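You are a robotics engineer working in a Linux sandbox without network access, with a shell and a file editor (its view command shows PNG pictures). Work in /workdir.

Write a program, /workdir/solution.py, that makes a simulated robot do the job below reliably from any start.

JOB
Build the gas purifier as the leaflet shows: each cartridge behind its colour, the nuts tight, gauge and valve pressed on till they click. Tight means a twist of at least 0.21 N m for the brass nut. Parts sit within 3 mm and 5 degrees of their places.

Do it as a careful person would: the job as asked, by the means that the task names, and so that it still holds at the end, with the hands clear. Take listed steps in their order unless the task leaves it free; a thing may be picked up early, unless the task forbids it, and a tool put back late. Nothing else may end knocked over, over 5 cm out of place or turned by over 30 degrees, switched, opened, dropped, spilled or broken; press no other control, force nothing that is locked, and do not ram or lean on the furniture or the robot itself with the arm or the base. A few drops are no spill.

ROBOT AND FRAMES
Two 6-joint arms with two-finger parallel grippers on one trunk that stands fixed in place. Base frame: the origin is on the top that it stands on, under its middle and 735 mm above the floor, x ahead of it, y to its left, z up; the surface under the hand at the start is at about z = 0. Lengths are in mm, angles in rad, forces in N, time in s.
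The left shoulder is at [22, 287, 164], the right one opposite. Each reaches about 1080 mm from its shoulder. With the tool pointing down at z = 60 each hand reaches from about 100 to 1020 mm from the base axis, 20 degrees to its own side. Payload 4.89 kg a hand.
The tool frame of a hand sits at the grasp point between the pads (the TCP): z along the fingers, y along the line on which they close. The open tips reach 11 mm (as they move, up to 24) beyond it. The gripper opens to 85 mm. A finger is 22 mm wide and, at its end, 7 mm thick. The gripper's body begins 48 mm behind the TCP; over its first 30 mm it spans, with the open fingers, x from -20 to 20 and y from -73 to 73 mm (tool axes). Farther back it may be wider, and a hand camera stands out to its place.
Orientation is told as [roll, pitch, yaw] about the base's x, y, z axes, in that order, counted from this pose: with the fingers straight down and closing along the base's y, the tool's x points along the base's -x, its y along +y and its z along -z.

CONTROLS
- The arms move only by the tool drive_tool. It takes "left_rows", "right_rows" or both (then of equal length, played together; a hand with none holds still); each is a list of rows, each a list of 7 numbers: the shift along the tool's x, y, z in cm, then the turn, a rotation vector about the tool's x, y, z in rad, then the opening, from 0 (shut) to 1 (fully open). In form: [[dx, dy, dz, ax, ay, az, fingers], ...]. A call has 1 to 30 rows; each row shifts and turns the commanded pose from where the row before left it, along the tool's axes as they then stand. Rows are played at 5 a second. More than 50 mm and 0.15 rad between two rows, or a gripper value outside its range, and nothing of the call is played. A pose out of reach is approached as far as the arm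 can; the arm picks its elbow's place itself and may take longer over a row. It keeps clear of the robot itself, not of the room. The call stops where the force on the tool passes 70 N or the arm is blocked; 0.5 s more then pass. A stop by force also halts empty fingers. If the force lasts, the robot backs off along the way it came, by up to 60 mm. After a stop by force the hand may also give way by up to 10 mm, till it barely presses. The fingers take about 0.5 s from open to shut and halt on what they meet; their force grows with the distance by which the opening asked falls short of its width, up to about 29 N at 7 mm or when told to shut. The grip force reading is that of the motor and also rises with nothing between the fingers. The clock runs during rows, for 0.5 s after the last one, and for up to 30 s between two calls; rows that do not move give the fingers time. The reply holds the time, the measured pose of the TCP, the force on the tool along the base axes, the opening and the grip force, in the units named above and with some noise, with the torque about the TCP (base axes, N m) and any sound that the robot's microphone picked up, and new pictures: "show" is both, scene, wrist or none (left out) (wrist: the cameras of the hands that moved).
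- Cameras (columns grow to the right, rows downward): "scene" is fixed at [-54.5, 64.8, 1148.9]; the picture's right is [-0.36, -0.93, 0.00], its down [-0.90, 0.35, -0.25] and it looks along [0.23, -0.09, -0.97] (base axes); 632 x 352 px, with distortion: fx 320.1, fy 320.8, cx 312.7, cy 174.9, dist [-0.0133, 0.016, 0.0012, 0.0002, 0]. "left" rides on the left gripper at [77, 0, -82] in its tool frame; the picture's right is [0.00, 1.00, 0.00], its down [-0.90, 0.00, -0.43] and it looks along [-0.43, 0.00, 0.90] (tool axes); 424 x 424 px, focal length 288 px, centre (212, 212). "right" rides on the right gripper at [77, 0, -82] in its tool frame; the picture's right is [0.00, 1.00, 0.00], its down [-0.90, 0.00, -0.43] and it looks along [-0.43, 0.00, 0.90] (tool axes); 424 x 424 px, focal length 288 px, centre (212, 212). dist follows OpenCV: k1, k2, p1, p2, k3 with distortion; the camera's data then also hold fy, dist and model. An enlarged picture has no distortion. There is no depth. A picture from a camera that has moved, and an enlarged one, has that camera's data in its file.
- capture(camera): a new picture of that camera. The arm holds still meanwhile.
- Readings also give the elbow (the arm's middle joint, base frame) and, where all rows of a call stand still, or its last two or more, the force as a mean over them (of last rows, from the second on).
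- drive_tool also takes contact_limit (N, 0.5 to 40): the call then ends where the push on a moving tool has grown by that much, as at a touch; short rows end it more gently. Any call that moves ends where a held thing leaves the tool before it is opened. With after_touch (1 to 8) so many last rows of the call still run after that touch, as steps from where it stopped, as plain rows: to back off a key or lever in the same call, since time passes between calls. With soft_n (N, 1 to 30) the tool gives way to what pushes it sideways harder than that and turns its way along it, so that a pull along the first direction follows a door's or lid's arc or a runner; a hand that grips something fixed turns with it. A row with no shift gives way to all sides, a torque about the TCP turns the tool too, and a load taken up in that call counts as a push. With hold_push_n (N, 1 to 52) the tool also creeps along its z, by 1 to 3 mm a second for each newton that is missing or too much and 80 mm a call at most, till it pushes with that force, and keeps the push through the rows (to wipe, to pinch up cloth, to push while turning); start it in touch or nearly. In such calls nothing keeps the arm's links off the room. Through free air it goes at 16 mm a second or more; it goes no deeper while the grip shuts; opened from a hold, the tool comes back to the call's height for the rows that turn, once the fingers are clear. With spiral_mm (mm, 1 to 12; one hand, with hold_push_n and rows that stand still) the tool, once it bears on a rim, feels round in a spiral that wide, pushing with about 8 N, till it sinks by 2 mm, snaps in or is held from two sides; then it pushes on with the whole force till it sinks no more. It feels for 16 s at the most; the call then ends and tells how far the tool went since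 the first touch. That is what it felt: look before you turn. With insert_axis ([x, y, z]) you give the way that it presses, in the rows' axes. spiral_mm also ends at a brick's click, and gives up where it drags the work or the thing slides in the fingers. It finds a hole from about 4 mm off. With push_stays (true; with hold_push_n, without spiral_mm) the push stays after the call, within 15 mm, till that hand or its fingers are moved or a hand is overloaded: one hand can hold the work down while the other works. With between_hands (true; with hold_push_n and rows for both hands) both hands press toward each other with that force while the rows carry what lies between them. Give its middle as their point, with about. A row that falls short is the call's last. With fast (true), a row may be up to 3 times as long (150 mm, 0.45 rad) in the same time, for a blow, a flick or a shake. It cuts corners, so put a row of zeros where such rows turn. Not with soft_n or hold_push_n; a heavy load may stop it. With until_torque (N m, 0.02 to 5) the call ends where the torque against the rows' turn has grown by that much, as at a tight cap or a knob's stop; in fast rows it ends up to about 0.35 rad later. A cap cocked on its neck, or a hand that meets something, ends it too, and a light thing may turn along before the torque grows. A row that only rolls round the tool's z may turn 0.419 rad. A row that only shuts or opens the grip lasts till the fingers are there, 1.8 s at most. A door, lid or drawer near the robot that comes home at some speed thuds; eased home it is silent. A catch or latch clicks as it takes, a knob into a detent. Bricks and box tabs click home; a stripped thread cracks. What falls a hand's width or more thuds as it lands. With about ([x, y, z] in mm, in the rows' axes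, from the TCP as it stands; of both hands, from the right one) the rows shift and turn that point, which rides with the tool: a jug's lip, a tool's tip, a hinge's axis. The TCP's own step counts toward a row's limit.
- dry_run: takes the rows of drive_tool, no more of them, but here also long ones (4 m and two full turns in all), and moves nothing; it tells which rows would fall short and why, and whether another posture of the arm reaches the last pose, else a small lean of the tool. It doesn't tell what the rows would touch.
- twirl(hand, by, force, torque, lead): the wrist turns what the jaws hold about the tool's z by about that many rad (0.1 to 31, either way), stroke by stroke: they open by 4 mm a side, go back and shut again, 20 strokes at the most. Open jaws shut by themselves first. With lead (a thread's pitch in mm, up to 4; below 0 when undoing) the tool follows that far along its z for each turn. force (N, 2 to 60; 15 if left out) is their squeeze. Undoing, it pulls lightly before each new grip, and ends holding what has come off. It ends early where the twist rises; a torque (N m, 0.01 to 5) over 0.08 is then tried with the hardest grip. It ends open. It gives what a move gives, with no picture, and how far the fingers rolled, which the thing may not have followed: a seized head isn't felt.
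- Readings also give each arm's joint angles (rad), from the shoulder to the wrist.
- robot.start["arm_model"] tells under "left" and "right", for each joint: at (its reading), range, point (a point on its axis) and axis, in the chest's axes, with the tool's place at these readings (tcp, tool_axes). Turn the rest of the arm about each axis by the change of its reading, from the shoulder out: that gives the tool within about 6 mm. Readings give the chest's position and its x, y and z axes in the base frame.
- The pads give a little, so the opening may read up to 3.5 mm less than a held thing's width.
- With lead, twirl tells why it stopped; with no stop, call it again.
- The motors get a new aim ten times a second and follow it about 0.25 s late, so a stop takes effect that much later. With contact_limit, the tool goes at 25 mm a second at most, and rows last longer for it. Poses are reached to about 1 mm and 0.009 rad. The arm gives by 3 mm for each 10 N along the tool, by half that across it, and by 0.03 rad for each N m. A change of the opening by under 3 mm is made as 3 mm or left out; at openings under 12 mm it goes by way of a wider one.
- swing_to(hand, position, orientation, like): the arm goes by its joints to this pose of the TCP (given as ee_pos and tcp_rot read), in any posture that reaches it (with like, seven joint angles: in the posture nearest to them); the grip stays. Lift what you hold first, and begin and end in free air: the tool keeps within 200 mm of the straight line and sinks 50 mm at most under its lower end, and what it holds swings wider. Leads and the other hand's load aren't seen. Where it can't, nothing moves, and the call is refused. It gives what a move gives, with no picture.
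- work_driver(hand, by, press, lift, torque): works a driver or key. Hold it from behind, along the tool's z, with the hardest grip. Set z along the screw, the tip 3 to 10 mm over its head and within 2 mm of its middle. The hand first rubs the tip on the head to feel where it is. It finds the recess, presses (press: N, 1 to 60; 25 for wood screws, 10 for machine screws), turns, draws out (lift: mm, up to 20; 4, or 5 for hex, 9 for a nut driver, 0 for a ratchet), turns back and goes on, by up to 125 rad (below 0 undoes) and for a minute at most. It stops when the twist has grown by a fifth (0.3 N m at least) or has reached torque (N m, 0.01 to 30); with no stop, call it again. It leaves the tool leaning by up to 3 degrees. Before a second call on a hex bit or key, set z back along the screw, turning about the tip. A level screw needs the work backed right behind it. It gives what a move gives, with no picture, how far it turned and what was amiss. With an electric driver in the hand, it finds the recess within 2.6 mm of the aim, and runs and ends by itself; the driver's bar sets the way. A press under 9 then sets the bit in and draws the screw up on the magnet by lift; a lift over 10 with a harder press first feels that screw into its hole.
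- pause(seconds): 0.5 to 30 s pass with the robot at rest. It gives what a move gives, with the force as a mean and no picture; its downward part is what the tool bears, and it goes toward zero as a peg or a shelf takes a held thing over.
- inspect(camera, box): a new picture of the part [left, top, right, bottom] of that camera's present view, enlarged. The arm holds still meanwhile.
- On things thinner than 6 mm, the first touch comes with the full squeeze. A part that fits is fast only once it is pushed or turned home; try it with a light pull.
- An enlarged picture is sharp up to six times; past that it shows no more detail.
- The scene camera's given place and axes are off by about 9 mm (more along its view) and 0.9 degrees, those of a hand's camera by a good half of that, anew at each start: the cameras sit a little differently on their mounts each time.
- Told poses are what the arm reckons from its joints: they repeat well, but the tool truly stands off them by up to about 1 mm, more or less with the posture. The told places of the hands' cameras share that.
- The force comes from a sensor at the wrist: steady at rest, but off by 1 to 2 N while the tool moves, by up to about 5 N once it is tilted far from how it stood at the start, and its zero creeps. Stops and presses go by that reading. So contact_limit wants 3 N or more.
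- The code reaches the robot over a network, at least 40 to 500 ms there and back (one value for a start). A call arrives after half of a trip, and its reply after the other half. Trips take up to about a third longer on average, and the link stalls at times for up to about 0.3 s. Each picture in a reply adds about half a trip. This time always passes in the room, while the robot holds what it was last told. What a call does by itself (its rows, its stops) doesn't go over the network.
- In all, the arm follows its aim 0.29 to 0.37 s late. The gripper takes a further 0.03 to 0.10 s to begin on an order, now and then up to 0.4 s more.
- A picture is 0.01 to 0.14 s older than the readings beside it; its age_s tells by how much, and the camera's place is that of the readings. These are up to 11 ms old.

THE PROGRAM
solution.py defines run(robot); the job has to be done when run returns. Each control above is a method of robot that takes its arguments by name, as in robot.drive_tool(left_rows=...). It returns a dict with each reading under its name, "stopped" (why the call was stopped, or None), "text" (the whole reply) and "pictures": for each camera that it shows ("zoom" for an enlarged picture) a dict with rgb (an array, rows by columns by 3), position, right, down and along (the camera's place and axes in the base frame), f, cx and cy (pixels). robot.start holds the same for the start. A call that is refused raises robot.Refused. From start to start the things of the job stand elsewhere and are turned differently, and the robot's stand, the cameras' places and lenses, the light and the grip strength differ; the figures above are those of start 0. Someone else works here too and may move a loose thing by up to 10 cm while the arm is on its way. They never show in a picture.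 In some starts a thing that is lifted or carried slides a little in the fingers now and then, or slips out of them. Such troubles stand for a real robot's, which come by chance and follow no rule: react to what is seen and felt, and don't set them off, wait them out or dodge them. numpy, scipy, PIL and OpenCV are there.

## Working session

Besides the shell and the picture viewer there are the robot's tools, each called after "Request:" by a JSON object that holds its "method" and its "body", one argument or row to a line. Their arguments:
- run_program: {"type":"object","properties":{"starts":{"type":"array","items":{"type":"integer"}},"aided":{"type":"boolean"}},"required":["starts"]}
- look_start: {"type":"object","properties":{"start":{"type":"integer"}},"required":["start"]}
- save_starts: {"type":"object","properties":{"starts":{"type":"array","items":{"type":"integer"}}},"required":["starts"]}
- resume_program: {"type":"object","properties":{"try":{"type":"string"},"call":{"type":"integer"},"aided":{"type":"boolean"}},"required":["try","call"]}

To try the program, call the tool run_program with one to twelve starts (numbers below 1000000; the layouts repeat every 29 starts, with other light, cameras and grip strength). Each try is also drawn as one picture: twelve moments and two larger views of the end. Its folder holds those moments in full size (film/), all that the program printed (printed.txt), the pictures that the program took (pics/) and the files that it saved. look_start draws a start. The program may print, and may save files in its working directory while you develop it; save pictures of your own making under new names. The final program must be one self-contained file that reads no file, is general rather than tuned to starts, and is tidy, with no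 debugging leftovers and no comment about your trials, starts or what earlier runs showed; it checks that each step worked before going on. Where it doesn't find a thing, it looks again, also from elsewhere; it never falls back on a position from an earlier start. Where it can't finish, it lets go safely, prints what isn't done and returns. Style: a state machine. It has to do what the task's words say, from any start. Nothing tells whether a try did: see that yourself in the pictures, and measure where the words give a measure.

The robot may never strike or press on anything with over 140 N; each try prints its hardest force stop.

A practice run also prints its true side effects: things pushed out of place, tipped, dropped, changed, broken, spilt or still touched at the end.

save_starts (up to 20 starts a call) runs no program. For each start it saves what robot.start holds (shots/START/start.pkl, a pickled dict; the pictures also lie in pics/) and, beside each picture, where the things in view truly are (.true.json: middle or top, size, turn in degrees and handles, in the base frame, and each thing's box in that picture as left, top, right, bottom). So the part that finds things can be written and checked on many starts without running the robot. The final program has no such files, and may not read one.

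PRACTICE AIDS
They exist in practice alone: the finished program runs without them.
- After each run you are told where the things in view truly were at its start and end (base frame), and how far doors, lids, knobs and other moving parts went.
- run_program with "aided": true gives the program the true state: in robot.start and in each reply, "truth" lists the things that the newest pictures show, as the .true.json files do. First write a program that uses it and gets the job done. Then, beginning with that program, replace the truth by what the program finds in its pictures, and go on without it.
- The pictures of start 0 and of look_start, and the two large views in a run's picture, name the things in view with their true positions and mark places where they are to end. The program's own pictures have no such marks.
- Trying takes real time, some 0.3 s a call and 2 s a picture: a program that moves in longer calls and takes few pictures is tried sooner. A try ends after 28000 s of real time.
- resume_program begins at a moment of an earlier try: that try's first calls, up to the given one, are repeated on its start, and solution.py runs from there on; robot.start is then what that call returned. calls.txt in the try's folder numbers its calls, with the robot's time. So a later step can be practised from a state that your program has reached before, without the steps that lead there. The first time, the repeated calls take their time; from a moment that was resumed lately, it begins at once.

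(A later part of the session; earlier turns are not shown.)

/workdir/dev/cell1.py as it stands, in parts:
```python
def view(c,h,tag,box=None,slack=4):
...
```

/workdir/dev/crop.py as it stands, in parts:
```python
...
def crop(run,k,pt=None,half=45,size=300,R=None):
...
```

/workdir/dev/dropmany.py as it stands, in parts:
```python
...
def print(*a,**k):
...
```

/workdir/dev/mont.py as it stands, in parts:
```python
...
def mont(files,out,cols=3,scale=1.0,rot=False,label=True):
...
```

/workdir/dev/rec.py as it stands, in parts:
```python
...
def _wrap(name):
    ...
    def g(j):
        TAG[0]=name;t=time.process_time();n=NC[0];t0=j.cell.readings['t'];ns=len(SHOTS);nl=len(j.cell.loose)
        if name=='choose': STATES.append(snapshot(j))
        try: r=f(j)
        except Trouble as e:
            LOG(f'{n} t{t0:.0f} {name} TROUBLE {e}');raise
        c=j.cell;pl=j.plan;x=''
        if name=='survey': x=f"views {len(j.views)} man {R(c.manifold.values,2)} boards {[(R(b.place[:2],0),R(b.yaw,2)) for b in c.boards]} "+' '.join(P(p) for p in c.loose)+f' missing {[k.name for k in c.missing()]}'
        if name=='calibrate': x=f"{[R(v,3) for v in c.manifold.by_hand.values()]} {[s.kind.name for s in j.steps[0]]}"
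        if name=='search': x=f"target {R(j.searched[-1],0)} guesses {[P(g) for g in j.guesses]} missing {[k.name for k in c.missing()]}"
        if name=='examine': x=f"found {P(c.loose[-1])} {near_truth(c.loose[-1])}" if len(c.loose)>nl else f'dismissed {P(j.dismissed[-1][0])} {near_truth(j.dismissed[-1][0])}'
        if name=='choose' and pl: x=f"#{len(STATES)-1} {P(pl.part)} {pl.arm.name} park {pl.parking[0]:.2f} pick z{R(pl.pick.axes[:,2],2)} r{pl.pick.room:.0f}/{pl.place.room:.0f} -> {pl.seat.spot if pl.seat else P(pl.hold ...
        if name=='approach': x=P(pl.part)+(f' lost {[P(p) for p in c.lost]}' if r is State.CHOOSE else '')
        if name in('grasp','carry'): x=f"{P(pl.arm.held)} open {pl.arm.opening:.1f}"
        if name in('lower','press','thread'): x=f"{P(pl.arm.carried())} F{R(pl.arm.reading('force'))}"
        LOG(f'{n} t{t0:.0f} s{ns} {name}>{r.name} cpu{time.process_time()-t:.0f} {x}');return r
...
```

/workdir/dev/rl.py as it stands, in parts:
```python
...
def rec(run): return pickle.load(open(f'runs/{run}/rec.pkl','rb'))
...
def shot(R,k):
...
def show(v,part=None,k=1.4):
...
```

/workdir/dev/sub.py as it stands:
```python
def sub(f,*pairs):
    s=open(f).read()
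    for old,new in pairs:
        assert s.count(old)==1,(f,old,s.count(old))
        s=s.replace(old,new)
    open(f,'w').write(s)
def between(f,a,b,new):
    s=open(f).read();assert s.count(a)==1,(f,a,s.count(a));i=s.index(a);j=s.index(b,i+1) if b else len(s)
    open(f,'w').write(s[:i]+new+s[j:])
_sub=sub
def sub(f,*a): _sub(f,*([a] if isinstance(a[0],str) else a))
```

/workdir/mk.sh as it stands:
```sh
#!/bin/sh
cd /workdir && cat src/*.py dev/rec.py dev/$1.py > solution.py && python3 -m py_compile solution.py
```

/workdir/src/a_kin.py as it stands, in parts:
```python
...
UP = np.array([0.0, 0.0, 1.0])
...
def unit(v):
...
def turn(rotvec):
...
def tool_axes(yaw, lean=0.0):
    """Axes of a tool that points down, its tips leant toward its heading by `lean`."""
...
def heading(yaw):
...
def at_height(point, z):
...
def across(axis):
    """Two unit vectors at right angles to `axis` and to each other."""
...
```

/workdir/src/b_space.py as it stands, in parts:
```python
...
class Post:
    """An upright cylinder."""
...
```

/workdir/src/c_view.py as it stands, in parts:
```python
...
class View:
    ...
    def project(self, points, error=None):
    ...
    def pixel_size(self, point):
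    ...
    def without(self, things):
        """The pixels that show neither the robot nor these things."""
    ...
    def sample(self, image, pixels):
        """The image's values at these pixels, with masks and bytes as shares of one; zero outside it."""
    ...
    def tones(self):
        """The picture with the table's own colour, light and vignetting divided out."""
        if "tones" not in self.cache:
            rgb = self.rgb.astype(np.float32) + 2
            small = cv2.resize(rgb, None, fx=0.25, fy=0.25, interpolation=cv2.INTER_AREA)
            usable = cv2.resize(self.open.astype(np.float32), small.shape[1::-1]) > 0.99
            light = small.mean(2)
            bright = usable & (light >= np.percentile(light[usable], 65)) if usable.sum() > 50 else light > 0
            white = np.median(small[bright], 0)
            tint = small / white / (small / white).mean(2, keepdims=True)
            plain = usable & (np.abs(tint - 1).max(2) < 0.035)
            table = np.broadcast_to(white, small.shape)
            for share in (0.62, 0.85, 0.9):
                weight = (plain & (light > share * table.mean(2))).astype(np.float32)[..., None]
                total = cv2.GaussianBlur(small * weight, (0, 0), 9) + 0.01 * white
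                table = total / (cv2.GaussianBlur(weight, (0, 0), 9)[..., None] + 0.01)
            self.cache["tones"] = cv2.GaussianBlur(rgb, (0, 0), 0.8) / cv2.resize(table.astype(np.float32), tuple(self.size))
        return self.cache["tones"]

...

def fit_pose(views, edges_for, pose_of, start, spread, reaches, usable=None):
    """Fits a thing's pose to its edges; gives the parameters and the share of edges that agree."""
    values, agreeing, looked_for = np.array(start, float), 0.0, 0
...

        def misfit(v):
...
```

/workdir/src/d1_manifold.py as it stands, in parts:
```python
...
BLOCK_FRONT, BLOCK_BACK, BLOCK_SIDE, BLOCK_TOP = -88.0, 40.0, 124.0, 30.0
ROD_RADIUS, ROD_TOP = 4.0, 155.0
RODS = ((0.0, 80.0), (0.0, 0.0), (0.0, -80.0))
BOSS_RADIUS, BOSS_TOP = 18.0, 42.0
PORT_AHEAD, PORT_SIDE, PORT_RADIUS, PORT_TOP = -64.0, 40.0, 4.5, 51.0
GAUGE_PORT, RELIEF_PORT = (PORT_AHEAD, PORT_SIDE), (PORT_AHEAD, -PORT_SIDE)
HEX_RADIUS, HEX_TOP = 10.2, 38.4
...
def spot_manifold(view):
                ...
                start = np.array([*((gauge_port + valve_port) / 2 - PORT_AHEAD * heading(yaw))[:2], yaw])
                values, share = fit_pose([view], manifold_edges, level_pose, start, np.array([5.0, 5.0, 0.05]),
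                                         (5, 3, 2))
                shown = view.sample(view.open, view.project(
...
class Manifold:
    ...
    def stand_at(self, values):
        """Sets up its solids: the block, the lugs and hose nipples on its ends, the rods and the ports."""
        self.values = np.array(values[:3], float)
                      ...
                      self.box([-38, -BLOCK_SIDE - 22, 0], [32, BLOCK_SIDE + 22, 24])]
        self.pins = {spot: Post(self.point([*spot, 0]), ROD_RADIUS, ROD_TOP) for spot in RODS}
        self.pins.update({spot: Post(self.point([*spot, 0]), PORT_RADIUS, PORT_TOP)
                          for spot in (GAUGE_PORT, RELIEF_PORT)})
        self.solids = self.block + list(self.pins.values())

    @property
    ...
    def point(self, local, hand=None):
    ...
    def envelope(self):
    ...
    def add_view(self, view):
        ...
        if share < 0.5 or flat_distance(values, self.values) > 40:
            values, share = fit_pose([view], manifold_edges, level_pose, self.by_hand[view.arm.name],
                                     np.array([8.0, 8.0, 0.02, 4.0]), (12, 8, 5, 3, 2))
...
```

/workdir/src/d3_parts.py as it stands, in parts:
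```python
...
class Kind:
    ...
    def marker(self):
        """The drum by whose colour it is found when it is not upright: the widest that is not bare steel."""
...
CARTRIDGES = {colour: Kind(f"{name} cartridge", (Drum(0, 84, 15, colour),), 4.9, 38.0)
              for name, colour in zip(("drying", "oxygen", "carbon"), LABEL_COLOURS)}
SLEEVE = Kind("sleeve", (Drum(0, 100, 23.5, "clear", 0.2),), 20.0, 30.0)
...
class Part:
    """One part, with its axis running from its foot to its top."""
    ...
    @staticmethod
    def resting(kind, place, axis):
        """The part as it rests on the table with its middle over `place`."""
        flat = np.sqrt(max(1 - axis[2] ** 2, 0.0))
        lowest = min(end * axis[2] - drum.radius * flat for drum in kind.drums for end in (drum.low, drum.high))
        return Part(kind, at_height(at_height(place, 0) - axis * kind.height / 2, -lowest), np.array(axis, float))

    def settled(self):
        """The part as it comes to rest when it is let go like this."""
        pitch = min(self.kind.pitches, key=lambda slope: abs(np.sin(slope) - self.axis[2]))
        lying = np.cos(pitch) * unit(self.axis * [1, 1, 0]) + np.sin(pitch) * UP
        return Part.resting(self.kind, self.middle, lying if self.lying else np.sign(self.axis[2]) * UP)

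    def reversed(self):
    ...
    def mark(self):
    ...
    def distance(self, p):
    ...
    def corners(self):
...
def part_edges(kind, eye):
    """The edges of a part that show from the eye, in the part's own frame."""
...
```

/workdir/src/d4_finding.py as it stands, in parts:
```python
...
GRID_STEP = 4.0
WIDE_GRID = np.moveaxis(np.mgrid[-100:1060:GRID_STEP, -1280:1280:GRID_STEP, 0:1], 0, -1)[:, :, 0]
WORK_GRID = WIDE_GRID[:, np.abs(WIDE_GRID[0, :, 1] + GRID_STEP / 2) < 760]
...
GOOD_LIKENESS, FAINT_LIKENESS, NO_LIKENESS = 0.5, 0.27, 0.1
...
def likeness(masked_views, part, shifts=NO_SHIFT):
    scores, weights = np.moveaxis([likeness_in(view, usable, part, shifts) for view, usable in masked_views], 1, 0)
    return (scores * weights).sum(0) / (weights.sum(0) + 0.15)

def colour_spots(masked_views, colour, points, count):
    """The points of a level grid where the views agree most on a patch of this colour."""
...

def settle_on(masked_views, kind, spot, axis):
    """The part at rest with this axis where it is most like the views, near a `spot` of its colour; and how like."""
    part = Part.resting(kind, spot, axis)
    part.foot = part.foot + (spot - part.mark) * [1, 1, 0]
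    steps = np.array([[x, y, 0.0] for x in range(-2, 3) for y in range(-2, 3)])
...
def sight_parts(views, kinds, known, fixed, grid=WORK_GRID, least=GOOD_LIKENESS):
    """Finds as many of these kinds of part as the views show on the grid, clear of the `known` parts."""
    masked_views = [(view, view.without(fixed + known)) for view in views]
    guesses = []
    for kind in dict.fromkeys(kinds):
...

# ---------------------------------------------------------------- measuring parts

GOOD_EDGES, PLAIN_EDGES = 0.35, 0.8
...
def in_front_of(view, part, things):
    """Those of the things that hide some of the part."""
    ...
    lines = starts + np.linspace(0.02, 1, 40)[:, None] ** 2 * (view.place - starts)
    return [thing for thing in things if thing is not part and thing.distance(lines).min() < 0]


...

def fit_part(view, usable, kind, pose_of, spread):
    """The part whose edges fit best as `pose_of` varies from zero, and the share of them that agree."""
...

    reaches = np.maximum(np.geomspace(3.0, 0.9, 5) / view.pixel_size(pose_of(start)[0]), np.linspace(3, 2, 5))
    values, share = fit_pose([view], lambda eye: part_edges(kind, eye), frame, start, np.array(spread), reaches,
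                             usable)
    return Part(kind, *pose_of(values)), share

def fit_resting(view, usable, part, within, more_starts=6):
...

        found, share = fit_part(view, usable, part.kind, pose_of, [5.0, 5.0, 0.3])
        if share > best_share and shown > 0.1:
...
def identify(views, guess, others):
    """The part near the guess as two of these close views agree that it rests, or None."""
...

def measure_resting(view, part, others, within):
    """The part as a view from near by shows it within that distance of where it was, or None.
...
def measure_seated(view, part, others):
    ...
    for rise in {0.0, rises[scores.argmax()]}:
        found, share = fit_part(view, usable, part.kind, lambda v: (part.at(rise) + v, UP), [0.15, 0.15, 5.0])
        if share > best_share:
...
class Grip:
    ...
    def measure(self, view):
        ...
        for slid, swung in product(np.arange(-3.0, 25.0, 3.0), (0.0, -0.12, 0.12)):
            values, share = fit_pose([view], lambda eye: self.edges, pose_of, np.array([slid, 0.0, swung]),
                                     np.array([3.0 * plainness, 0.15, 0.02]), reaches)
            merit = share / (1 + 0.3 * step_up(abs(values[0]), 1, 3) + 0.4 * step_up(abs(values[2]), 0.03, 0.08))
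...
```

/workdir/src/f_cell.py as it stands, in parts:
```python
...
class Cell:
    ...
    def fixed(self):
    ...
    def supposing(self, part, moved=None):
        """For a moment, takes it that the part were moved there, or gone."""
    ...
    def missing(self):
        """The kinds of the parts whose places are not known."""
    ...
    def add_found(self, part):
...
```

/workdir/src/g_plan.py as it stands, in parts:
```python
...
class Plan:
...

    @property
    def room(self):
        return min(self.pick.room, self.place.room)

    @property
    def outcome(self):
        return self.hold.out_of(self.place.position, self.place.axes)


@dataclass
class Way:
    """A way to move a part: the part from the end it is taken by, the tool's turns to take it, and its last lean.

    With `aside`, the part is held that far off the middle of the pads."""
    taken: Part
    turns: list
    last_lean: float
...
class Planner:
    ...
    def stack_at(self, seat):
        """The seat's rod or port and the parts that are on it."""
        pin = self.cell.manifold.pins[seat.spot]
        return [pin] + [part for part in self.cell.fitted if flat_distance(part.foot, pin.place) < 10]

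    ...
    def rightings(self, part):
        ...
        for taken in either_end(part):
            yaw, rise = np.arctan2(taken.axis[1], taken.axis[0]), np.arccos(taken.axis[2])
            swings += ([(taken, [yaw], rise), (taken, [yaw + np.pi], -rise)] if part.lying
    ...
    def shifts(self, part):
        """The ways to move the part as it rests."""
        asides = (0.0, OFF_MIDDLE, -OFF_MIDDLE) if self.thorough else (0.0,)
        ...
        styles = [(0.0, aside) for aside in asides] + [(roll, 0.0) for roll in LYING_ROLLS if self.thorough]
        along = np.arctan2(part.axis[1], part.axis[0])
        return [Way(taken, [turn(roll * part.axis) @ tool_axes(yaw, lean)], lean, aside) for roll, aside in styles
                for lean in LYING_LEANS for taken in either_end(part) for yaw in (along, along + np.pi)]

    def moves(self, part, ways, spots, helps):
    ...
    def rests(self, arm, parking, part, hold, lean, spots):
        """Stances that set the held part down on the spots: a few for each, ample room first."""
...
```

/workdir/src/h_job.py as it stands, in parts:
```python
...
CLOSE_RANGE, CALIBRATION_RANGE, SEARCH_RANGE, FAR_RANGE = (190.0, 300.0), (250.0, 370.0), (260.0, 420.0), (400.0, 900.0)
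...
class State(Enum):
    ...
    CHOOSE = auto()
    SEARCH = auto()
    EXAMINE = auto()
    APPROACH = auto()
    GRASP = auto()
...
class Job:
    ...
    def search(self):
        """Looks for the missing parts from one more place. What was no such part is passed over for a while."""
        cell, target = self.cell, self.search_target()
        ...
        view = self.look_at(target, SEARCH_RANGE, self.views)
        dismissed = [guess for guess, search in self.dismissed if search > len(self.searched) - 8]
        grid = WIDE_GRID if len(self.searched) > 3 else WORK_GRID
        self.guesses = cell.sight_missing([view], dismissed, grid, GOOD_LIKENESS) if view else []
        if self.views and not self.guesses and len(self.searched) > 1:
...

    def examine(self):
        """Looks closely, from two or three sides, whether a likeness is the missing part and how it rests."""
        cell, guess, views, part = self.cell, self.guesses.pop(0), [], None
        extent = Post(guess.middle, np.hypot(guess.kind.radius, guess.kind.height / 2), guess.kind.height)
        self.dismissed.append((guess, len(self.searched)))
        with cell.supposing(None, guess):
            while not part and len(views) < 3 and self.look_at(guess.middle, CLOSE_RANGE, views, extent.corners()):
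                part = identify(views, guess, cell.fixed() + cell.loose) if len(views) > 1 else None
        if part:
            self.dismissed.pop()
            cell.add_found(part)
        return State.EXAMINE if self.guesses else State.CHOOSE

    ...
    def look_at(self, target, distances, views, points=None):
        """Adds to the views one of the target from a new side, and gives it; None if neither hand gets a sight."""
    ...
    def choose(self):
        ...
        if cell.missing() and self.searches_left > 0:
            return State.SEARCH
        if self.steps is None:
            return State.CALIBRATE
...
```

```bash
cd /workdir && python3 - <<'E'
import sys;sys.path.insert(0,'dev')
from sub import sub
sub('src/c_view.py',("def fit_pose(views, edges_for, pose_of, start, spread, reaches, usable=None):","def fit_pose(masked_views, edges_for, pose_of, start, spread, reaches):"),
("                     for view in views]\n        looked_for","                     for view, usable in masked_views]\n        looked_for"),
("""            self.cache["tones"] = cv2.GaussianBlur(rgb, (0, 0), 0.8) / cv2.resize(table.astype(np.float32), tuple(self.size))
""","""            table = cv2.resize(table.astype(np.float32), tuple(self.size))
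            self.cache["tones"] = cv2.GaussianBlur(rgb, (0, 0), 0.8) / table
"""))
sub('src/d1_manifold.py',("""fit_pose([view], manifold_edges, level_pose, start, np.array([5.0, 5.0, 0.05]),
                                         (5, 3, 2))""","""fit_pose([(view, view.open)], manifold_edges, level_pose, start,
                                         np.array([5.0, 5.0, 0.05]), (5, 3, 2))"""),
("fit_pose([view], manifold_edges, level_pose, self.by_hand","fit_pose([(view, view.open)], manifold_edges, level_pose, self.by_hand"),
("the rods and the ports.","the rods, ports and their collars."),
("""        self.pins = {spot: Post(self.point([*spot, 0]), ROD_RADIUS, ROD_TOP) for spot in RODS}
        self.pins.update({spot: Post(self.point([*spot, 0]), PORT_RADIUS, PORT_TOP)
                          for spot in (GAUGE_PORT, RELIEF_PORT)})
        self.solids = self.block + list(self.pins.values())
""","""        self.pins, self.collars = {}, {}
        for spot in (*RODS, GAUGE_PORT, RELIEF_PORT):
            place, rod = self.point([*spot, 0]), spot in RODS
            self.pins[spot] = Post(place, ROD_RADIUS, ROD_TOP) if rod else Post(place, PORT_RADIUS, PORT_TOP)
            self.collars[spot] = Post(place, BOSS_RADIUS, BOSS_TOP) if rod else Post(place, HEX_RADIUS, HEX_TOP)
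        self.fittings = [*self.pins.values(), *self.collars.values()]
        self.solids = self.block + self.fittings
"""))
sub('src/d3_parts.py',('''    def resting(kind, place, axis):
        """The part as it rests on the table with its middle over `place`."""''','''    def resting(kind, place, axis, level=0.0):
        """The part as it rests on the table, or at that level, with its middle over `place`."""'''),
("        return Part(kind, at_height(at_height(place, 0) - axis * kind.height / 2, -lowest), np.array(axis, float))",
"        return Part(kind, at_height(place - axis * kind.height / 2, level - lowest), np.array(axis, float))"),
('''        """The part as it comes to rest when it is let go like this."""
        pitch = min(self.kind.pitches, key=lambda slope: abs(np.sin(slope) - self.axis[2]))
        lying = np.cos(pitch) * unit(self.axis * [1, 1, 0]) + np.sin(pitch) * UP
        return Part.resting(self.kind, self.middle, lying if self.lying else np.sign(self.axis[2]) * UP)
''','''        """The part on the table, in the way of resting that is nearest to how it stands."""
        pitch = min((*self.kind.pitches, np.pi / 2, -np.pi / 2), key=lambda slope: abs(slope - self.pitch))
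        return Part.resting(self.kind, self.middle, np.cos(pitch) * heading(self.yaw) + np.sin(pitch) * UP)
'''),
('''    @property
    def upright(self):
        return self.axis[2] > 0.9

    @property
    def lying(self):
        return abs(self.axis[2]) <= 0.9
''','''    @property
    def yaw(self):
        return np.arctan2(self.axis[1], self.axis[0])

    @property
    def pitch(self):
        return np.arctan2(self.axis[2], np.hypot(*self.axis[:2]))

    @property
    def upright(self):
        return self.axis[2] > 0.99

    @property
    def lying(self):
        return abs(self.axis[2]) <= 0.99
'''))
sub('src/d4_finding.py',('''def settle_on(masked_views, kind, spot, axis):''','''def settle_on(masked_views, kind, spot, axis, level=0.0):'''),
("    part = Part.resting(kind, spot, axis)\n    part.foot","    part = Part.resting(kind, spot, axis, level)\n    part.foot"),
('''# ---------------------------------------------------------------- measuring parts
''','''def perches_at(masked_views, kind, spot):
    """How a part near this spot of its colour may lean up from the table or the block: the likeliest first."""
    rises = np.linspace(0 if kind.ends_alike else -1, 1, 90)
    axes = [np.sqrt(1 - rise ** 2) * heading(2.4 * k) + rise * UP for k, rise in enumerate(rises)]
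    return sorted((settle_on(masked_views, kind, spot, axis, level) for axis in axes for level in (0.0, BLOCK_TOP)
                   if abs(Part.resting(kind, spot, axis, level).mark[2] - spot[2]) < 18), key=lambda perch: -perch[1])


def sight_perched(views, kind, manifold, others):
    """The likeliest parts of this kind that the views show on the block or against it."""
    masked_views = [(view, view.without(manifold.fittings + others)) for view in views]
    grid = manifold.point(np.moveaxis(np.mgrid[-170:120:GRID_STEP, -220:220:GRID_STEP, 0:1], 0, -1)[:, :, 0])
    spots = [spot for z in (20, 45, 70) for spot in colour_spots(masked_views, kind.marker.colour, grid + z * UP, 2)]
    perches, found = [perch for spot in spots for perch in perches_at(masked_views, kind, spot)[:1]], []
    for part, score in sorted(perches, key=lambda perch: -perch[1]):
        if score > FAINT_LIKENESS and all(thing.distance(part.middle) > 3 for thing in manifold.solids + others + found):
            found.append(part)
    return found[:2]


# ---------------------------------------------------------------- measuring parts
'''),
("if thing is not part and thing.distance(lines).min() < 0]","if thing is not part\n            and thing.distance(lines).min() < min(thing.distance(starts).min() - 1, 0)]"),
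("def fit_part(view, usable, kind, pose_of, spread):","def fit_part(masked_views, kind, pose_of, spread):"),
("""    reaches = np.maximum(np.geomspace(3.0, 0.9, 5) / view.pixel_size(pose_of(start)[0]), np.linspace(3, 2, 5))
    values, share = fit_pose([view], lambda eye: part_edges(kind, eye), frame, start, np.array(spread), reaches,
                             usable)
""","""    pixel_size = np.mean([view.pixel_size(pose_of(start)[0]) for view, _ in masked_views])
    reaches = np.maximum(np.geomspace(3.0, 0.9, 5) / pixel_size, np.linspace(3, 2, 5))
    values, share = fit_pose(masked_views, lambda eye: part_edges(kind, eye), frame, start, np.array(spread), reaches)
"""),
("fit_part(view, usable, part.kind, pose_of,","fit_part([(view, usable)], part.kind, pose_of,"),
("fit_part(view, usable, part.kind, lambda v","fit_part([(view, usable)], part.kind, lambda v"),
("""fit_pose([view], lambda eye: self.edges, pose_of, np.array([slid, 0.0, swung]),
                                     np.array([3.0""","""fit_pose([(view, view.open)], lambda eye: self.edges, pose_of, np.array([slid, 0.0, swung]),
                                     np.array([3.0"""),
('''def measure_resting(''','''def fit_freely(masked_views, part):
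    """The part in whatever pose near this one its edges fit best, and the share of them that agree."""
    def pose_of(values):
        axis = turn(values[3:] @ np.array(across(part.axis))) @ part.axis
        return part.middle + values[:3] - axis * part.kind.height / 2, axis

    return fit_part(masked_views, part.kind, pose_of, [5.0, 5.0, 5.0, 0.3, 0.3])


def identify_perched(views, guess, others):
    """The part near the guess as these close views together show it, however it leans, or None."""
    masked_views = [(view, view.without(in_front_of(view, guess, others))) for view in views]
    fits = [(guess, 0.0)] + perches_at(masked_views, guess.kind, guess.mark)[:12]
    for count in (13, 4, 2):
        fits = sorted((fit_freely(masked_views, part) for part, _ in fits[:count]), key=lambda fit: -fit[1])
    part, share = fits[0]
    if share < GOOD_EDGES or likeness(masked_views, part)[0] < FAINT_LIKENESS:
        return None
    axis = part.axis if part.lying else np.sign(part.axis[2]) * UP
    return Part(part.kind, part.middle - axis * part.kind.height / 2, axis)


def measure_resting('''))
sub('src/g_plan.py',('''        """The seat's rod or port and the parts that are on it."""
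        pin = self.cell.manifold.pins[seat.spot]
        return [pin] + [part''','''        """The seat's rod or port, its collar and the parts that are on it."""
        pin, collar = self.cell.manifold.pins[seat.spot], self.cell.manifold.collars[seat.spot]
        return [pin, collar] + [part'''),
("yaw, rise = np.arctan2(taken.axis[1], taken.axis[0]), np.arccos(taken.axis[2])","yaw, rise = taken.yaw, np.pi / 2 - taken.pitch"),
('''        """The ways to move the part as it rests."""''','''        """The ways to move the part as it rests; one that leans on something is set down as it can rest alone."""'''),
("""        along = np.arctan2(part.axis[1], part.axis[0])
        return [Way(taken, [turn(roll * part.axis) @ tool_axes(yaw, lean)], lean, aside) for roll, aside in styles
                for lean in LYING_LEANS for taken in either_end(part) for yaw in (along, along + np.pi)]
""","""        ends = [(taken, yaw, sign * (taken.settled().pitch - taken.pitch)) for taken in either_end(part)
                for yaw, sign in ((taken.yaw, 1), (taken.yaw + np.pi, -1))]
        return [Way(taken, [turn(roll * part.axis) @ tool_axes(yaw, lean)], lean + swing, aside)
                for roll, aside in styles for lean in LYING_LEANS for taken, yaw, swing in ends]
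"""))
sub('src/h_job.py',("    SEARCH = auto()\n","    SEARCH = auto()\n    SCAN = auto()\n"),
("""        dismissed = [guess for guess, search in self.dismissed if search > len(self.searched) - 8]
        grid = WIDE_GRID if len(self.searched) > 3 else WORK_GRID
""","""        dismissed, grid = self.passed_over(), WIDE_GRID if len(self.searched) > 4 else WORK_GRID
"""),
(" What was no such part is passed over for a while.",""),
('''    def examine(self):''','''    def scan(self):
        """Looks from three sides whether a missing part is on the block or leans against it."""
        cell, views, middle = self.cell, [], self.cell.manifold.point([-25, 0, BLOCK_TOP])
        self.searched.append(middle)
        for _ in range(3):
            self.look_at(middle, SEARCH_RANGE, views)
        self.views += views
        others = cell.boards + cell.fitted + cell.loose + self.passed_over()
        self.guesses = [guess for kind in dict.fromkeys(cell.missing() if views else ())
                        for guess in sight_perched(views, kind, cell.manifold, others)]
        return State.EXAMINE if self.guesses else State.CHOOSE

    def passed_over(self):
        """The likenesses that lately proved to be no part."""
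        return [guess for guess, search in self.dismissed if search > len(self.searched) - 8]

    def examine(self):'''),
("""        self.dismissed.append((guess, len(self.searched)))
        with cell.supposing(None, guess):
            while not part and len(views) < 3 and self.look_at(guess.middle, CLOSE_RANGE, views, extent.corners()):
                part = identify(views, guess, cell.fixed() + cell.loose) if len(views) > 1 else None
        if part:
            self.dismissed.pop()
            cell.add_found(part)
""","""        others, on_table = cell.fixed() + cell.loose, np.allclose(guess.foot, guess.settled().foot)
        self.dismissed.append((guess, len(self.searched)))
        with cell.supposing(None, guess):
            while not part and len(views) < 3 and self.look_at(guess.middle, CLOSE_RANGE, views, extent.corners()):
                part = identify(views, guess, others) if on_table and len(views) > 1 else None
        if not part and len(views) > 1 and cell.manifold.envelope().distance(guess.middle) < extent.radius + 25:
            part = identify_perched(views, guess, others)
        if part:
            self.dismissed.pop()
            cell.add_found(part)
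            self.guesses = [guess for guess in self.guesses if guess.kind in cell.missing()]
"""),
("extent = Post(guess.middle, np.hypot(guess.kind.radius, guess.kind.height / 2), guess.kind.height)","extent = Post(guess.middle, np.hypot(guess.kind.radius, guess.kind.height / 2), guess.corners()[:, 2].max())"),
("            return State.SEARCH\n","            return State.SCAN if len(self.searched) % 10 == 2 else State.SEARCH\n"))
sub('dev/rec.py',("if name=='search': x=","if name in('search','scan'): x="))
E
cat > dev/t_blk.py <<'E'
exec(open('dev/crop.py').read())
ims=[]
for run,pt,kind in(('037_start212',(306,49,39),SLEEVE),('037_start214',(275,-14,80),SLEEVE),('037_start216',(244,-78,45),CARTRIDGES['black'])):
    R=rec(run);ks=[k for k,p in enumerate(R['shots']) if p['tag']=='search' and any('centre' in t and np.linalg.norm(np.array(t['centre'])-pt)<3 for t in p['truth'] or [])]
    V=[shot(R,k) for k in ks[:8]];c=V[0][0];V=[v for _,v in V if v.sample(v.open,v.project(np.array([[pt]],float)))[0,0]>.5][:3];t=time.time()
    G=sight_perched(V,kind,c.manifold,c.boards+c.fitted+c.loose);print(run,len(V),[(g.middle.round(),g.axis.round(2)) for g in G],round(time.time()-t));t=time.time()
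    for g in G:
        p=identify_perched(V,g,c.fixed()+c.loose);print('  ',p and ((p.middle-pt).round(1),p.axis.round(2)),round(time.time()-t))
        if p: ims+=[show(v,p,.9) for v in V]
mont(ims,'v/a.png',3)
E
python3 dev/t_blk.py
```

```text
037_start212 3 [(array([304.,  50.,  42.]), array([ 0.01, -0.91,  0.4 ]))] 6
   (array([-0.2,  0.4, -1. ]), array([-0.04, -0.94,  0.34])) 3
037_start214 3 [(array([285., -27.,  55.]), array([-0.43,  0.26,  0.87]))] 4
   None 2
037_start216 3 [(array([243., -75.,  51.]), array([-0.86, -0.5 ,  0.13])), (array([ 281., -161.,   71.]), array([ 0.32, -0.6 ,  0.73]))] 5
   (array([-0.1, -0.8,  0.2]), array([-0.8 , -0.6 , -0.01])) 3
   None 5
```

```bash
cd /workdir && ls && wc -l src/*.py && cat mk.sh
```

```text
__pycache__
dev
mk.sh
pics
runs
shots
solution.py
src
start0
v
   195 src/a_kin.py
   113 src/b_space.py
   289 src/c_view.py
   169 src/d1_manifold.py
    96 src/d2_boards.py
   194 src/d3_parts.py
   283 src/d4_finding.py
   267 src/e_motion.py
   198 src/f_cell.py
   354 src/g_plan.py
   490 src/h_job.py
  2648 total
#!/bin/sh
cd /workdir && cat src/*.py dev/rec.py dev/$1.py > solution.py && python3 -m py_compile solution.py
```

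```bash
cd /workdir && cat src/d4_finding.py
```

```text
# ---------------------------------------------------------------- finding parts

GRID_STEP = 4.0
WIDE_GRID = np.moveaxis(np.mgrid[-100:1060:GRID_STEP, -1280:1280:GRID_STEP, 0:1], 0, -1)[:, :, 0]
WORK_GRID = WIDE_GRID[:, np.abs(WIDE_GRID[0, :, 1] + GRID_STEP / 2) < 760]
NO_SHIFT = np.zeros((1, 3))
GOOD_LIKENESS, FAINT_LIKENESS, NO_LIKENESS = 0.5, 0.27, 0.1


def likeness_in(view, usable, part, shifts):
    """How like the part each shifted place looks, from -1 to 1, and how much of it shows."""
    sight = part.middle - view.place
    if sight @ view.axes[:, 2] < 0.55 * np.linalg.norm(sight):
        return np.zeros(len(shifts)), np.zeros(len(shifts))
    spacing = max(part.kind.radius / 5, 3.0)
    half = int(np.hypot(part.kind.radius, part.kind.height / 2) / spacing) + 5
    steps = np.arange(-half, half + 1) * spacing
    first, second = across(unit(sight))
    screen = part.middle + steps[:, None, None] * first + steps[None, :, None] * second
    colours = part.colours_along(view.place, screen.reshape(-1, 3) - view.place).reshape(screen.shape[:2])
    inside = colours != ""
    off = ndimage.distance_transform_edt(~inside)
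    round_it = (off > 1.5) & (off < 3.2)
    colours[round_it] = "table"
    if not part.upright:
        inside &= ~np.isin(colours, ("steel", "dial"))
    agreeing, shown = np.zeros((2, 2, len(shifts)))
    for colour in np.unique(colours[inside | round_it]):
        pixels = view.project(screen[colours == colour] + shifts[:, None])
        weights = view.sample(usable, pixels)
        agreeing[int(colour == "table")] += dot(weights, view.sample(view.colour(colour), pixels))
        shown[int(colour == "table")] += weights.sum(1)
    share = shown[0] / max(inside.sum(), 1) * shown[1] / round_it.sum()
    return (agreeing / np.maximum(shown, 1e-6)).sum(0) - 1, share / max(view.pixel_size(part.middle), 1.0)


def likeness(masked_views, part, shifts=NO_SHIFT):
    scores, weights = np.moveaxis([likeness_in(view, usable, part, shifts) for view, usable in masked_views], 1, 0)
    return (scores * weights).sum(0) / (weights.sum(0) + 0.15)


def colour_spots(masked_views, colour, points, count):
    """The points of a level grid where the views agree most on a patch of this colour."""
    total, weight = 0.0, 0.3
    for view, usable in masked_views:
        pixels = view.project(points)
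        seen = view.sample(usable, pixels)
        found = seen * view.sample(view.colour(colour), pixels)
        near, wide = (cv2.blur(found, (n, n)) / (cv2.blur(seen, (n, n)) + 1e-3) for n in (5, 25))
        total, weight = total + seen * (near - wide), weight + seen
    evidence = cv2.GaussianBlur(total / weight, (0, 0), 1.0)
    peaks = (evidence == ndimage.maximum_filter(evidence, 9)) & (evidence > 0.12)
    return points[peaks][np.argsort(-evidence[peaks])[:count]]


def settle_on(masked_views, kind, spot, axis, level=0.0):
    """The part at rest with this axis where it is most like the views, near a `spot` of its colour; and how like."""
    part = Part.resting(kind, spot, axis, level)
    part.foot = part.foot + (spot - part.mark) * [1, 1, 0]
    steps = np.array([[x, y, 0.0] for x in range(-2, 3) for y in range(-2, 3)])
    for size in (kind.height / 12, kind.height / 24, 1.5):
        scores = likeness(masked_views, part, size * steps)
        part.foot = part.foot + size * steps[scores.argmax()]
        if scores.max() < 0.15:
            break
    return part, scores.max()


def rests_of(kind):
    """The ways a part can rest: groups of axes, each with a handicap for being unusual."""
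    yaws = np.arange(0, np.pi if kind.ends_alike else 2 * np.pi, np.pi / 8)
    unusual = 0.3 if kind is GAUGE else 0.1
    lying = [([np.cos(pitch) * heading(yaw) + np.sin(pitch) * UP for yaw in yaws], 0.0 if kind is VALVE else unusual)
             for pitch in kind.pitches]
    return [([UP], 0.0)] + lying + ([] if kind.ends_alike else [([-UP], unusual)])


def sight_parts(views, kinds, known, fixed, grid=WORK_GRID, least=GOOD_LIKENESS):
    """Finds as many of these kinds of part as the views show on the grid, clear of the `known` parts."""
    masked_views = [(view, view.without(fixed + known)) for view in views]
    guesses = []
    for kind in dict.fromkeys(kinds):
        for axes, handicap in rests_of(kind):
            sample, face = Part.resting(kind, np.zeros(3), axes[0]), kind.drums[-1].face
            colour, z = (face, kind.height) if face and sample.upright else (kind.marker.colour, sample.mark[2])
            for spot in colour_spots(masked_views, colour, grid + z * UP, kinds.count(kind) + 9):
                shown = [likeness_in(*pair, Part.resting(kind, spot, axes[0]), NO_SHIFT)[1][0] for pair in masked_views]
                best_views = [masked_views[k] for k in np.argsort(shown)[-5:]]
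                part, score = max((settle_on(best_views, kind, spot, axis) for axis in axes), key=itemgetter(1))
                guesses.append((score - handicap, part))
    found, wanted = [], list(kinds)
    for score, part in sorted(guesses, key=lambda guess: -guess[0]):
        core = np.array([part.at(part.kind.height * share) for share in (0.2, 0.5, 0.8)])
        free = all(thing.distance(core).min() > 0.5 * part.kind.radius for thing in fixed + known + found)
        if score > least and free and part.kind in wanted:
            wanted.remove(part.kind)
            found.append(part)
    return found


def perches_at(masked_views, kind, spot):
    """How a part near this spot of its colour may lean up from the table or the block: the likeliest first."""
    rises = np.linspace(0 if kind.ends_alike else -1, 1, 90)
    axes = [np.sqrt(1 - rise ** 2) * heading(2.4 * k) + rise * UP for k, rise in enumerate(rises)]
    return sorted((settle_on(masked_views, kind, spot, axis, level) for axis in axes for level in (0.0, BLOCK_TOP)
                   if abs(Part.resting(kind, spot, axis, level).mark[2] - spot[2]) < 18), key=lambda perch: -perch[1])


def sight_perched(views, kind, manifold, others):
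    """The likeliest parts of this kind that the views show on the block or against it."""
    masked_views = [(view, view.without(manifold.fittings + others)) for view in views]
    grid = manifold.point(np.moveaxis(np.mgrid[-170:120:GRID_STEP, -220:220:GRID_STEP, 0:1], 0, -1)[:, :, 0])
    spots = [spot for z in (20, 45, 70) for spot in colour_spots(masked_views, kind.marker.colour, grid + z * UP, 2)]
    perches, found = [perch for spot in spots for perch in perches_at(masked_views, kind, spot)[:1]], []
    for part, score in sorted(perches, key=lambda perch: -perch[1]):
        if score > FAINT_LIKENESS and all(thing.distance(part.middle) > 3 for thing in manifold.solids + others + found):
            found.append(part)
    return found[:2]


# ---------------------------------------------------------------- measuring parts

GOOD_EDGES, PLAIN_EDGES = 0.35, 0.8


def frame_of(axis):
    return np.column_stack([*across(axis), axis])


def in_front_of(view, part, things):
    """Those of the things that hide some of the part."""
    starts = part.corners()[::2, None]
    lines = starts + np.linspace(0.02, 1, 40)[:, None] ** 2 * (view.place - starts)
    return [thing for thing in things if thing is not part
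            and thing.distance(lines).min() < min(thing.distance(starts).min() - 1, 0)]


def best_shift(view, usable, part, within):
    """The level shift that makes the part most like the view, that likeness, and how much shows there."""
    steps = np.arange(-within, within + 1, 2.0)
    shifts = np.array([[x, y, 0.0] for x in steps for y in steps])
    scores, shown = likeness_in(view, usable, part, shifts)
    best = np.argmax(scores * shown / (shown + 0.15) - 0.002 * np.linalg.norm(shifts, axis=1))
    return shifts[best], scores[best], shown[best]


def fit_part(masked_views, kind, pose_of, spread):
    """The part whose edges fit best as `pose_of` varies from zero, and the share of them that agree."""
    start = np.zeros(len(spread))
    first_axis = pose_of(start)[1]

    def frame(values):
        foot, axis = pose_of(values)
        return foot, turn_between(first_axis, axis) @ frame_of(first_axis)

    pixel_size = np.mean([view.pixel_size(pose_of(start)[0]) for view, _ in masked_views])
    reaches = np.maximum(np.geomspace(3.0, 0.9, 5) / pixel_size, np.linspace(3, 2, 5))
    values, share = fit_pose(masked_views, lambda eye: part_edges(kind, eye), frame, start, np.array(spread), reaches)
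    return Part(kind, *pose_of(values)), share


def fit_resting(view, usable, part, within, more_starts=6):
    """The best fit of the part as it rests within that distance of where it was, or None; and its merit."""
    shift, score, shown = best_shift(view, usable, part, within)
    best, best_share = None, max(GOOD_EDGES, 0.55 - score / 2)
    for start in [shift, np.zeros(3)] + [shift + 3.5 * heading(k * np.pi / 3) for k in range(more_starts)]:
        def pose_of(values):
            axis = yawed(values[2]) @ part.axis
            return part.middle + start + [*values[:2], 0.0] - axis * part.kind.height / 2, axis

        found, share = fit_part([(view, usable)], part.kind, pose_of, [5.0, 5.0, 0.3])
        if share > best_share and shown > 0.1:
            best, best_share = found, 1.1 * share
    return best, best_share


def fit_each_rest(view, usable, guess):
    """For each way that the part can rest, the best fit near the guess, or None, and its merit."""
    for axes, _ in rests_of(guess.kind):
        spot = view.on_level(view.project(guess.mark), Part.resting(guess.kind, guess.mark, axes[0]).mark[2])
        parts = [settle_on([(view, usable)], guess.kind, (spot + guess.mark) / 2, axis) for axis in axes]
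        likeliest, most = max(parts, key=itemgetter(1))
        fits = [fit_resting(view, usable, part, 8, 0) for part, score in parts if score >= most - 0.2]
        fits.append(fit_resting(view, usable, max(fits, key=itemgetter(1))[0] or likeliest, 8))
        yield max((fit for fit in fits if fit[0]), key=itemgetter(1), default=(None, 0.0))


def identify(views, guess, others):
    """The part near the guess as two of these close views agree that it rests, or None."""
    sightings = [fit_each_rest(view, view.without(in_front_of(view, guess, others)), guess) for view in views]
    best, best_merit = None, 0.0
    for fits in zip(*sightings):
        fits = sorted((fit for fit in fits if fit[0]), key=itemgetter(1), reverse=True)
        merits = [merit for part, merit in fits if np.linalg.norm(part.middle - fits[0][0].middle) < 7]
        if len(merits) > 1 and sum(merits) > best_merit:
            best, best_merit = fits[0][0], sum(merits)
    return best


def fit_freely(masked_views, part):
    """The part in whatever pose near this one its edges fit best, and the share of them that agree."""
    def pose_of(values):
        axis = turn(values[3:] @ np.array(across(part.axis))) @ part.axis
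        return part.middle + values[:3] - axis * part.kind.height / 2, axis

    return fit_part(masked_views, part.kind, pose_of, [5.0, 5.0, 5.0, 0.3, 0.3])


def identify_perched(views, guess, others):
    """The part near the guess as these close views together show it, however it leans, or None."""
    masked_views = [(view, view.without(in_front_of(view, guess, others))) for view in views]
    fits = [(guess, 0.0)] + perches_at(masked_views, guess.kind, guess.mark)[:12]
    for count in (13, 4, 2):
        fits = sorted((fit_freely(masked_views, part) for part, _ in fits[:count]), key=lambda fit: -fit[1])
    part, share = fits[0]
    if share < GOOD_EDGES or likeness(masked_views, part)[0] < FAINT_LIKENESS:
        return None
    axis = part.axis if part.lying else np.sign(part.axis[2]) * UP
    return Part(part.kind, part.middle - axis * part.kind.height / 2, axis)


def measure_resting(view, part, others, within):
    """The part as a view from near by shows it within that distance of where it was, or None.

    An enlarged view also tells if it rests in another way than was thought."""
    usable = view.without(in_front_of(view, part, others))
    found, merit = fit_resting(view, usable, part, within)
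    if found and merit < PLAIN_EDGES and view.focal > 1.5 * FOCAL:
        return max([(found, 1.3 * merit), *fit_each_rest(view, usable, part)], key=itemgetter(1))[0]
    return found


def measure_seated(view, part, others):
    """The part as the view shows it on its rod or port, higher or lower than it should be, or None."""
    usable = view.without(in_front_of(view, part, others))
    rises = np.arange(-4, 19, 1.0)
    scores, shown = likeness_in(view, usable, part, rises[:, None] * UP)
    best, best_share = None, GOOD_EDGES
    for rise in {0.0, rises[scores.argmax()]}:
        found, share = fit_part([(view, usable)], part.kind, lambda v: (part.at(rise) + v, UP), [0.15, 0.15, 5.0])
        if share > best_share:
            best, best_share = found, share
    return best


class Grip:
    """A held part and its edges just as they showed when it was taken, in the tool frame."""

    def __init__(self, view, held):
        self.held, frame = held, frame_of(held.axis)
        model = part_edges(held.kind, ((view.place - view.tool_place) @ view.tool_axes - held.foot) @ frame)
        model = Edges(held.foot + model.points @ frame.T, model.tangents @ frame.T, model.outward @ frame.T,
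                      model.inside)
        sighting = sight_edges(view, model, view.tool_place, view.tool_axes, 1.3 / view.pixel_size(view.tool_place))
        self.edges = sighting.edges
        depths = (view.tool_place + self.edges.points @ view.tool_axes.T - view.place) @ view.axes[:, 2:]
        self.edges.points = (view.place + depths * view.rays(sighting.pixels) - view.tool_place) @ view.tool_axes

    def measure(self, view):
        """The part as it lies between the pads now, having slid down or swung, or None."""
        down, pivot = unit(-UP @ view.tool_axes * [1, 0, 1]), self.held.at(self.held.kind.band.mean())

        def motion(values):
            swing = turn([0.0, values[2], 0.0])
            return pivot - swing @ pivot + values[0] * down + values[1] * np.cross(down, [0.0, 1.0, 0.0]), swing

        def pose_of(values):
            shift, swing = motion(values)
            return view.tool_place + view.tool_axes @ shift, view.tool_axes @ swing

        reaches = np.maximum(np.geomspace(1.6, 0.3, 5) / view.pixel_size(view.tool_place), 2.0)
        sight = unit(view.tool_place + view.tool_axes @ pivot - view.place)
        plainness = min(2.5 * (1 - sight[2] ** 2), 1.0) + 0.02
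        best, best_merit = None, 0.0
        for slid, swung in product(np.arange(-3.0, 25.0, 3.0), (0.0, -0.12, 0.12)):
            values, share = fit_pose([(view, view.open)], lambda eye: self.edges, pose_of, np.array([slid, 0.0, swung]),
                                     np.array([3.0 * plainness, 0.15, 0.02]), reaches)
            merit = share / (1 + 0.3 * step_up(abs(values[0]), 1, 3) + 0.4 * step_up(abs(values[2]), 0.03, 0.08))
            if share > GOOD_EDGES and merit > best_merit:
                best, best_merit = self.held.out_of(*motion(values)), merit
        return best
```

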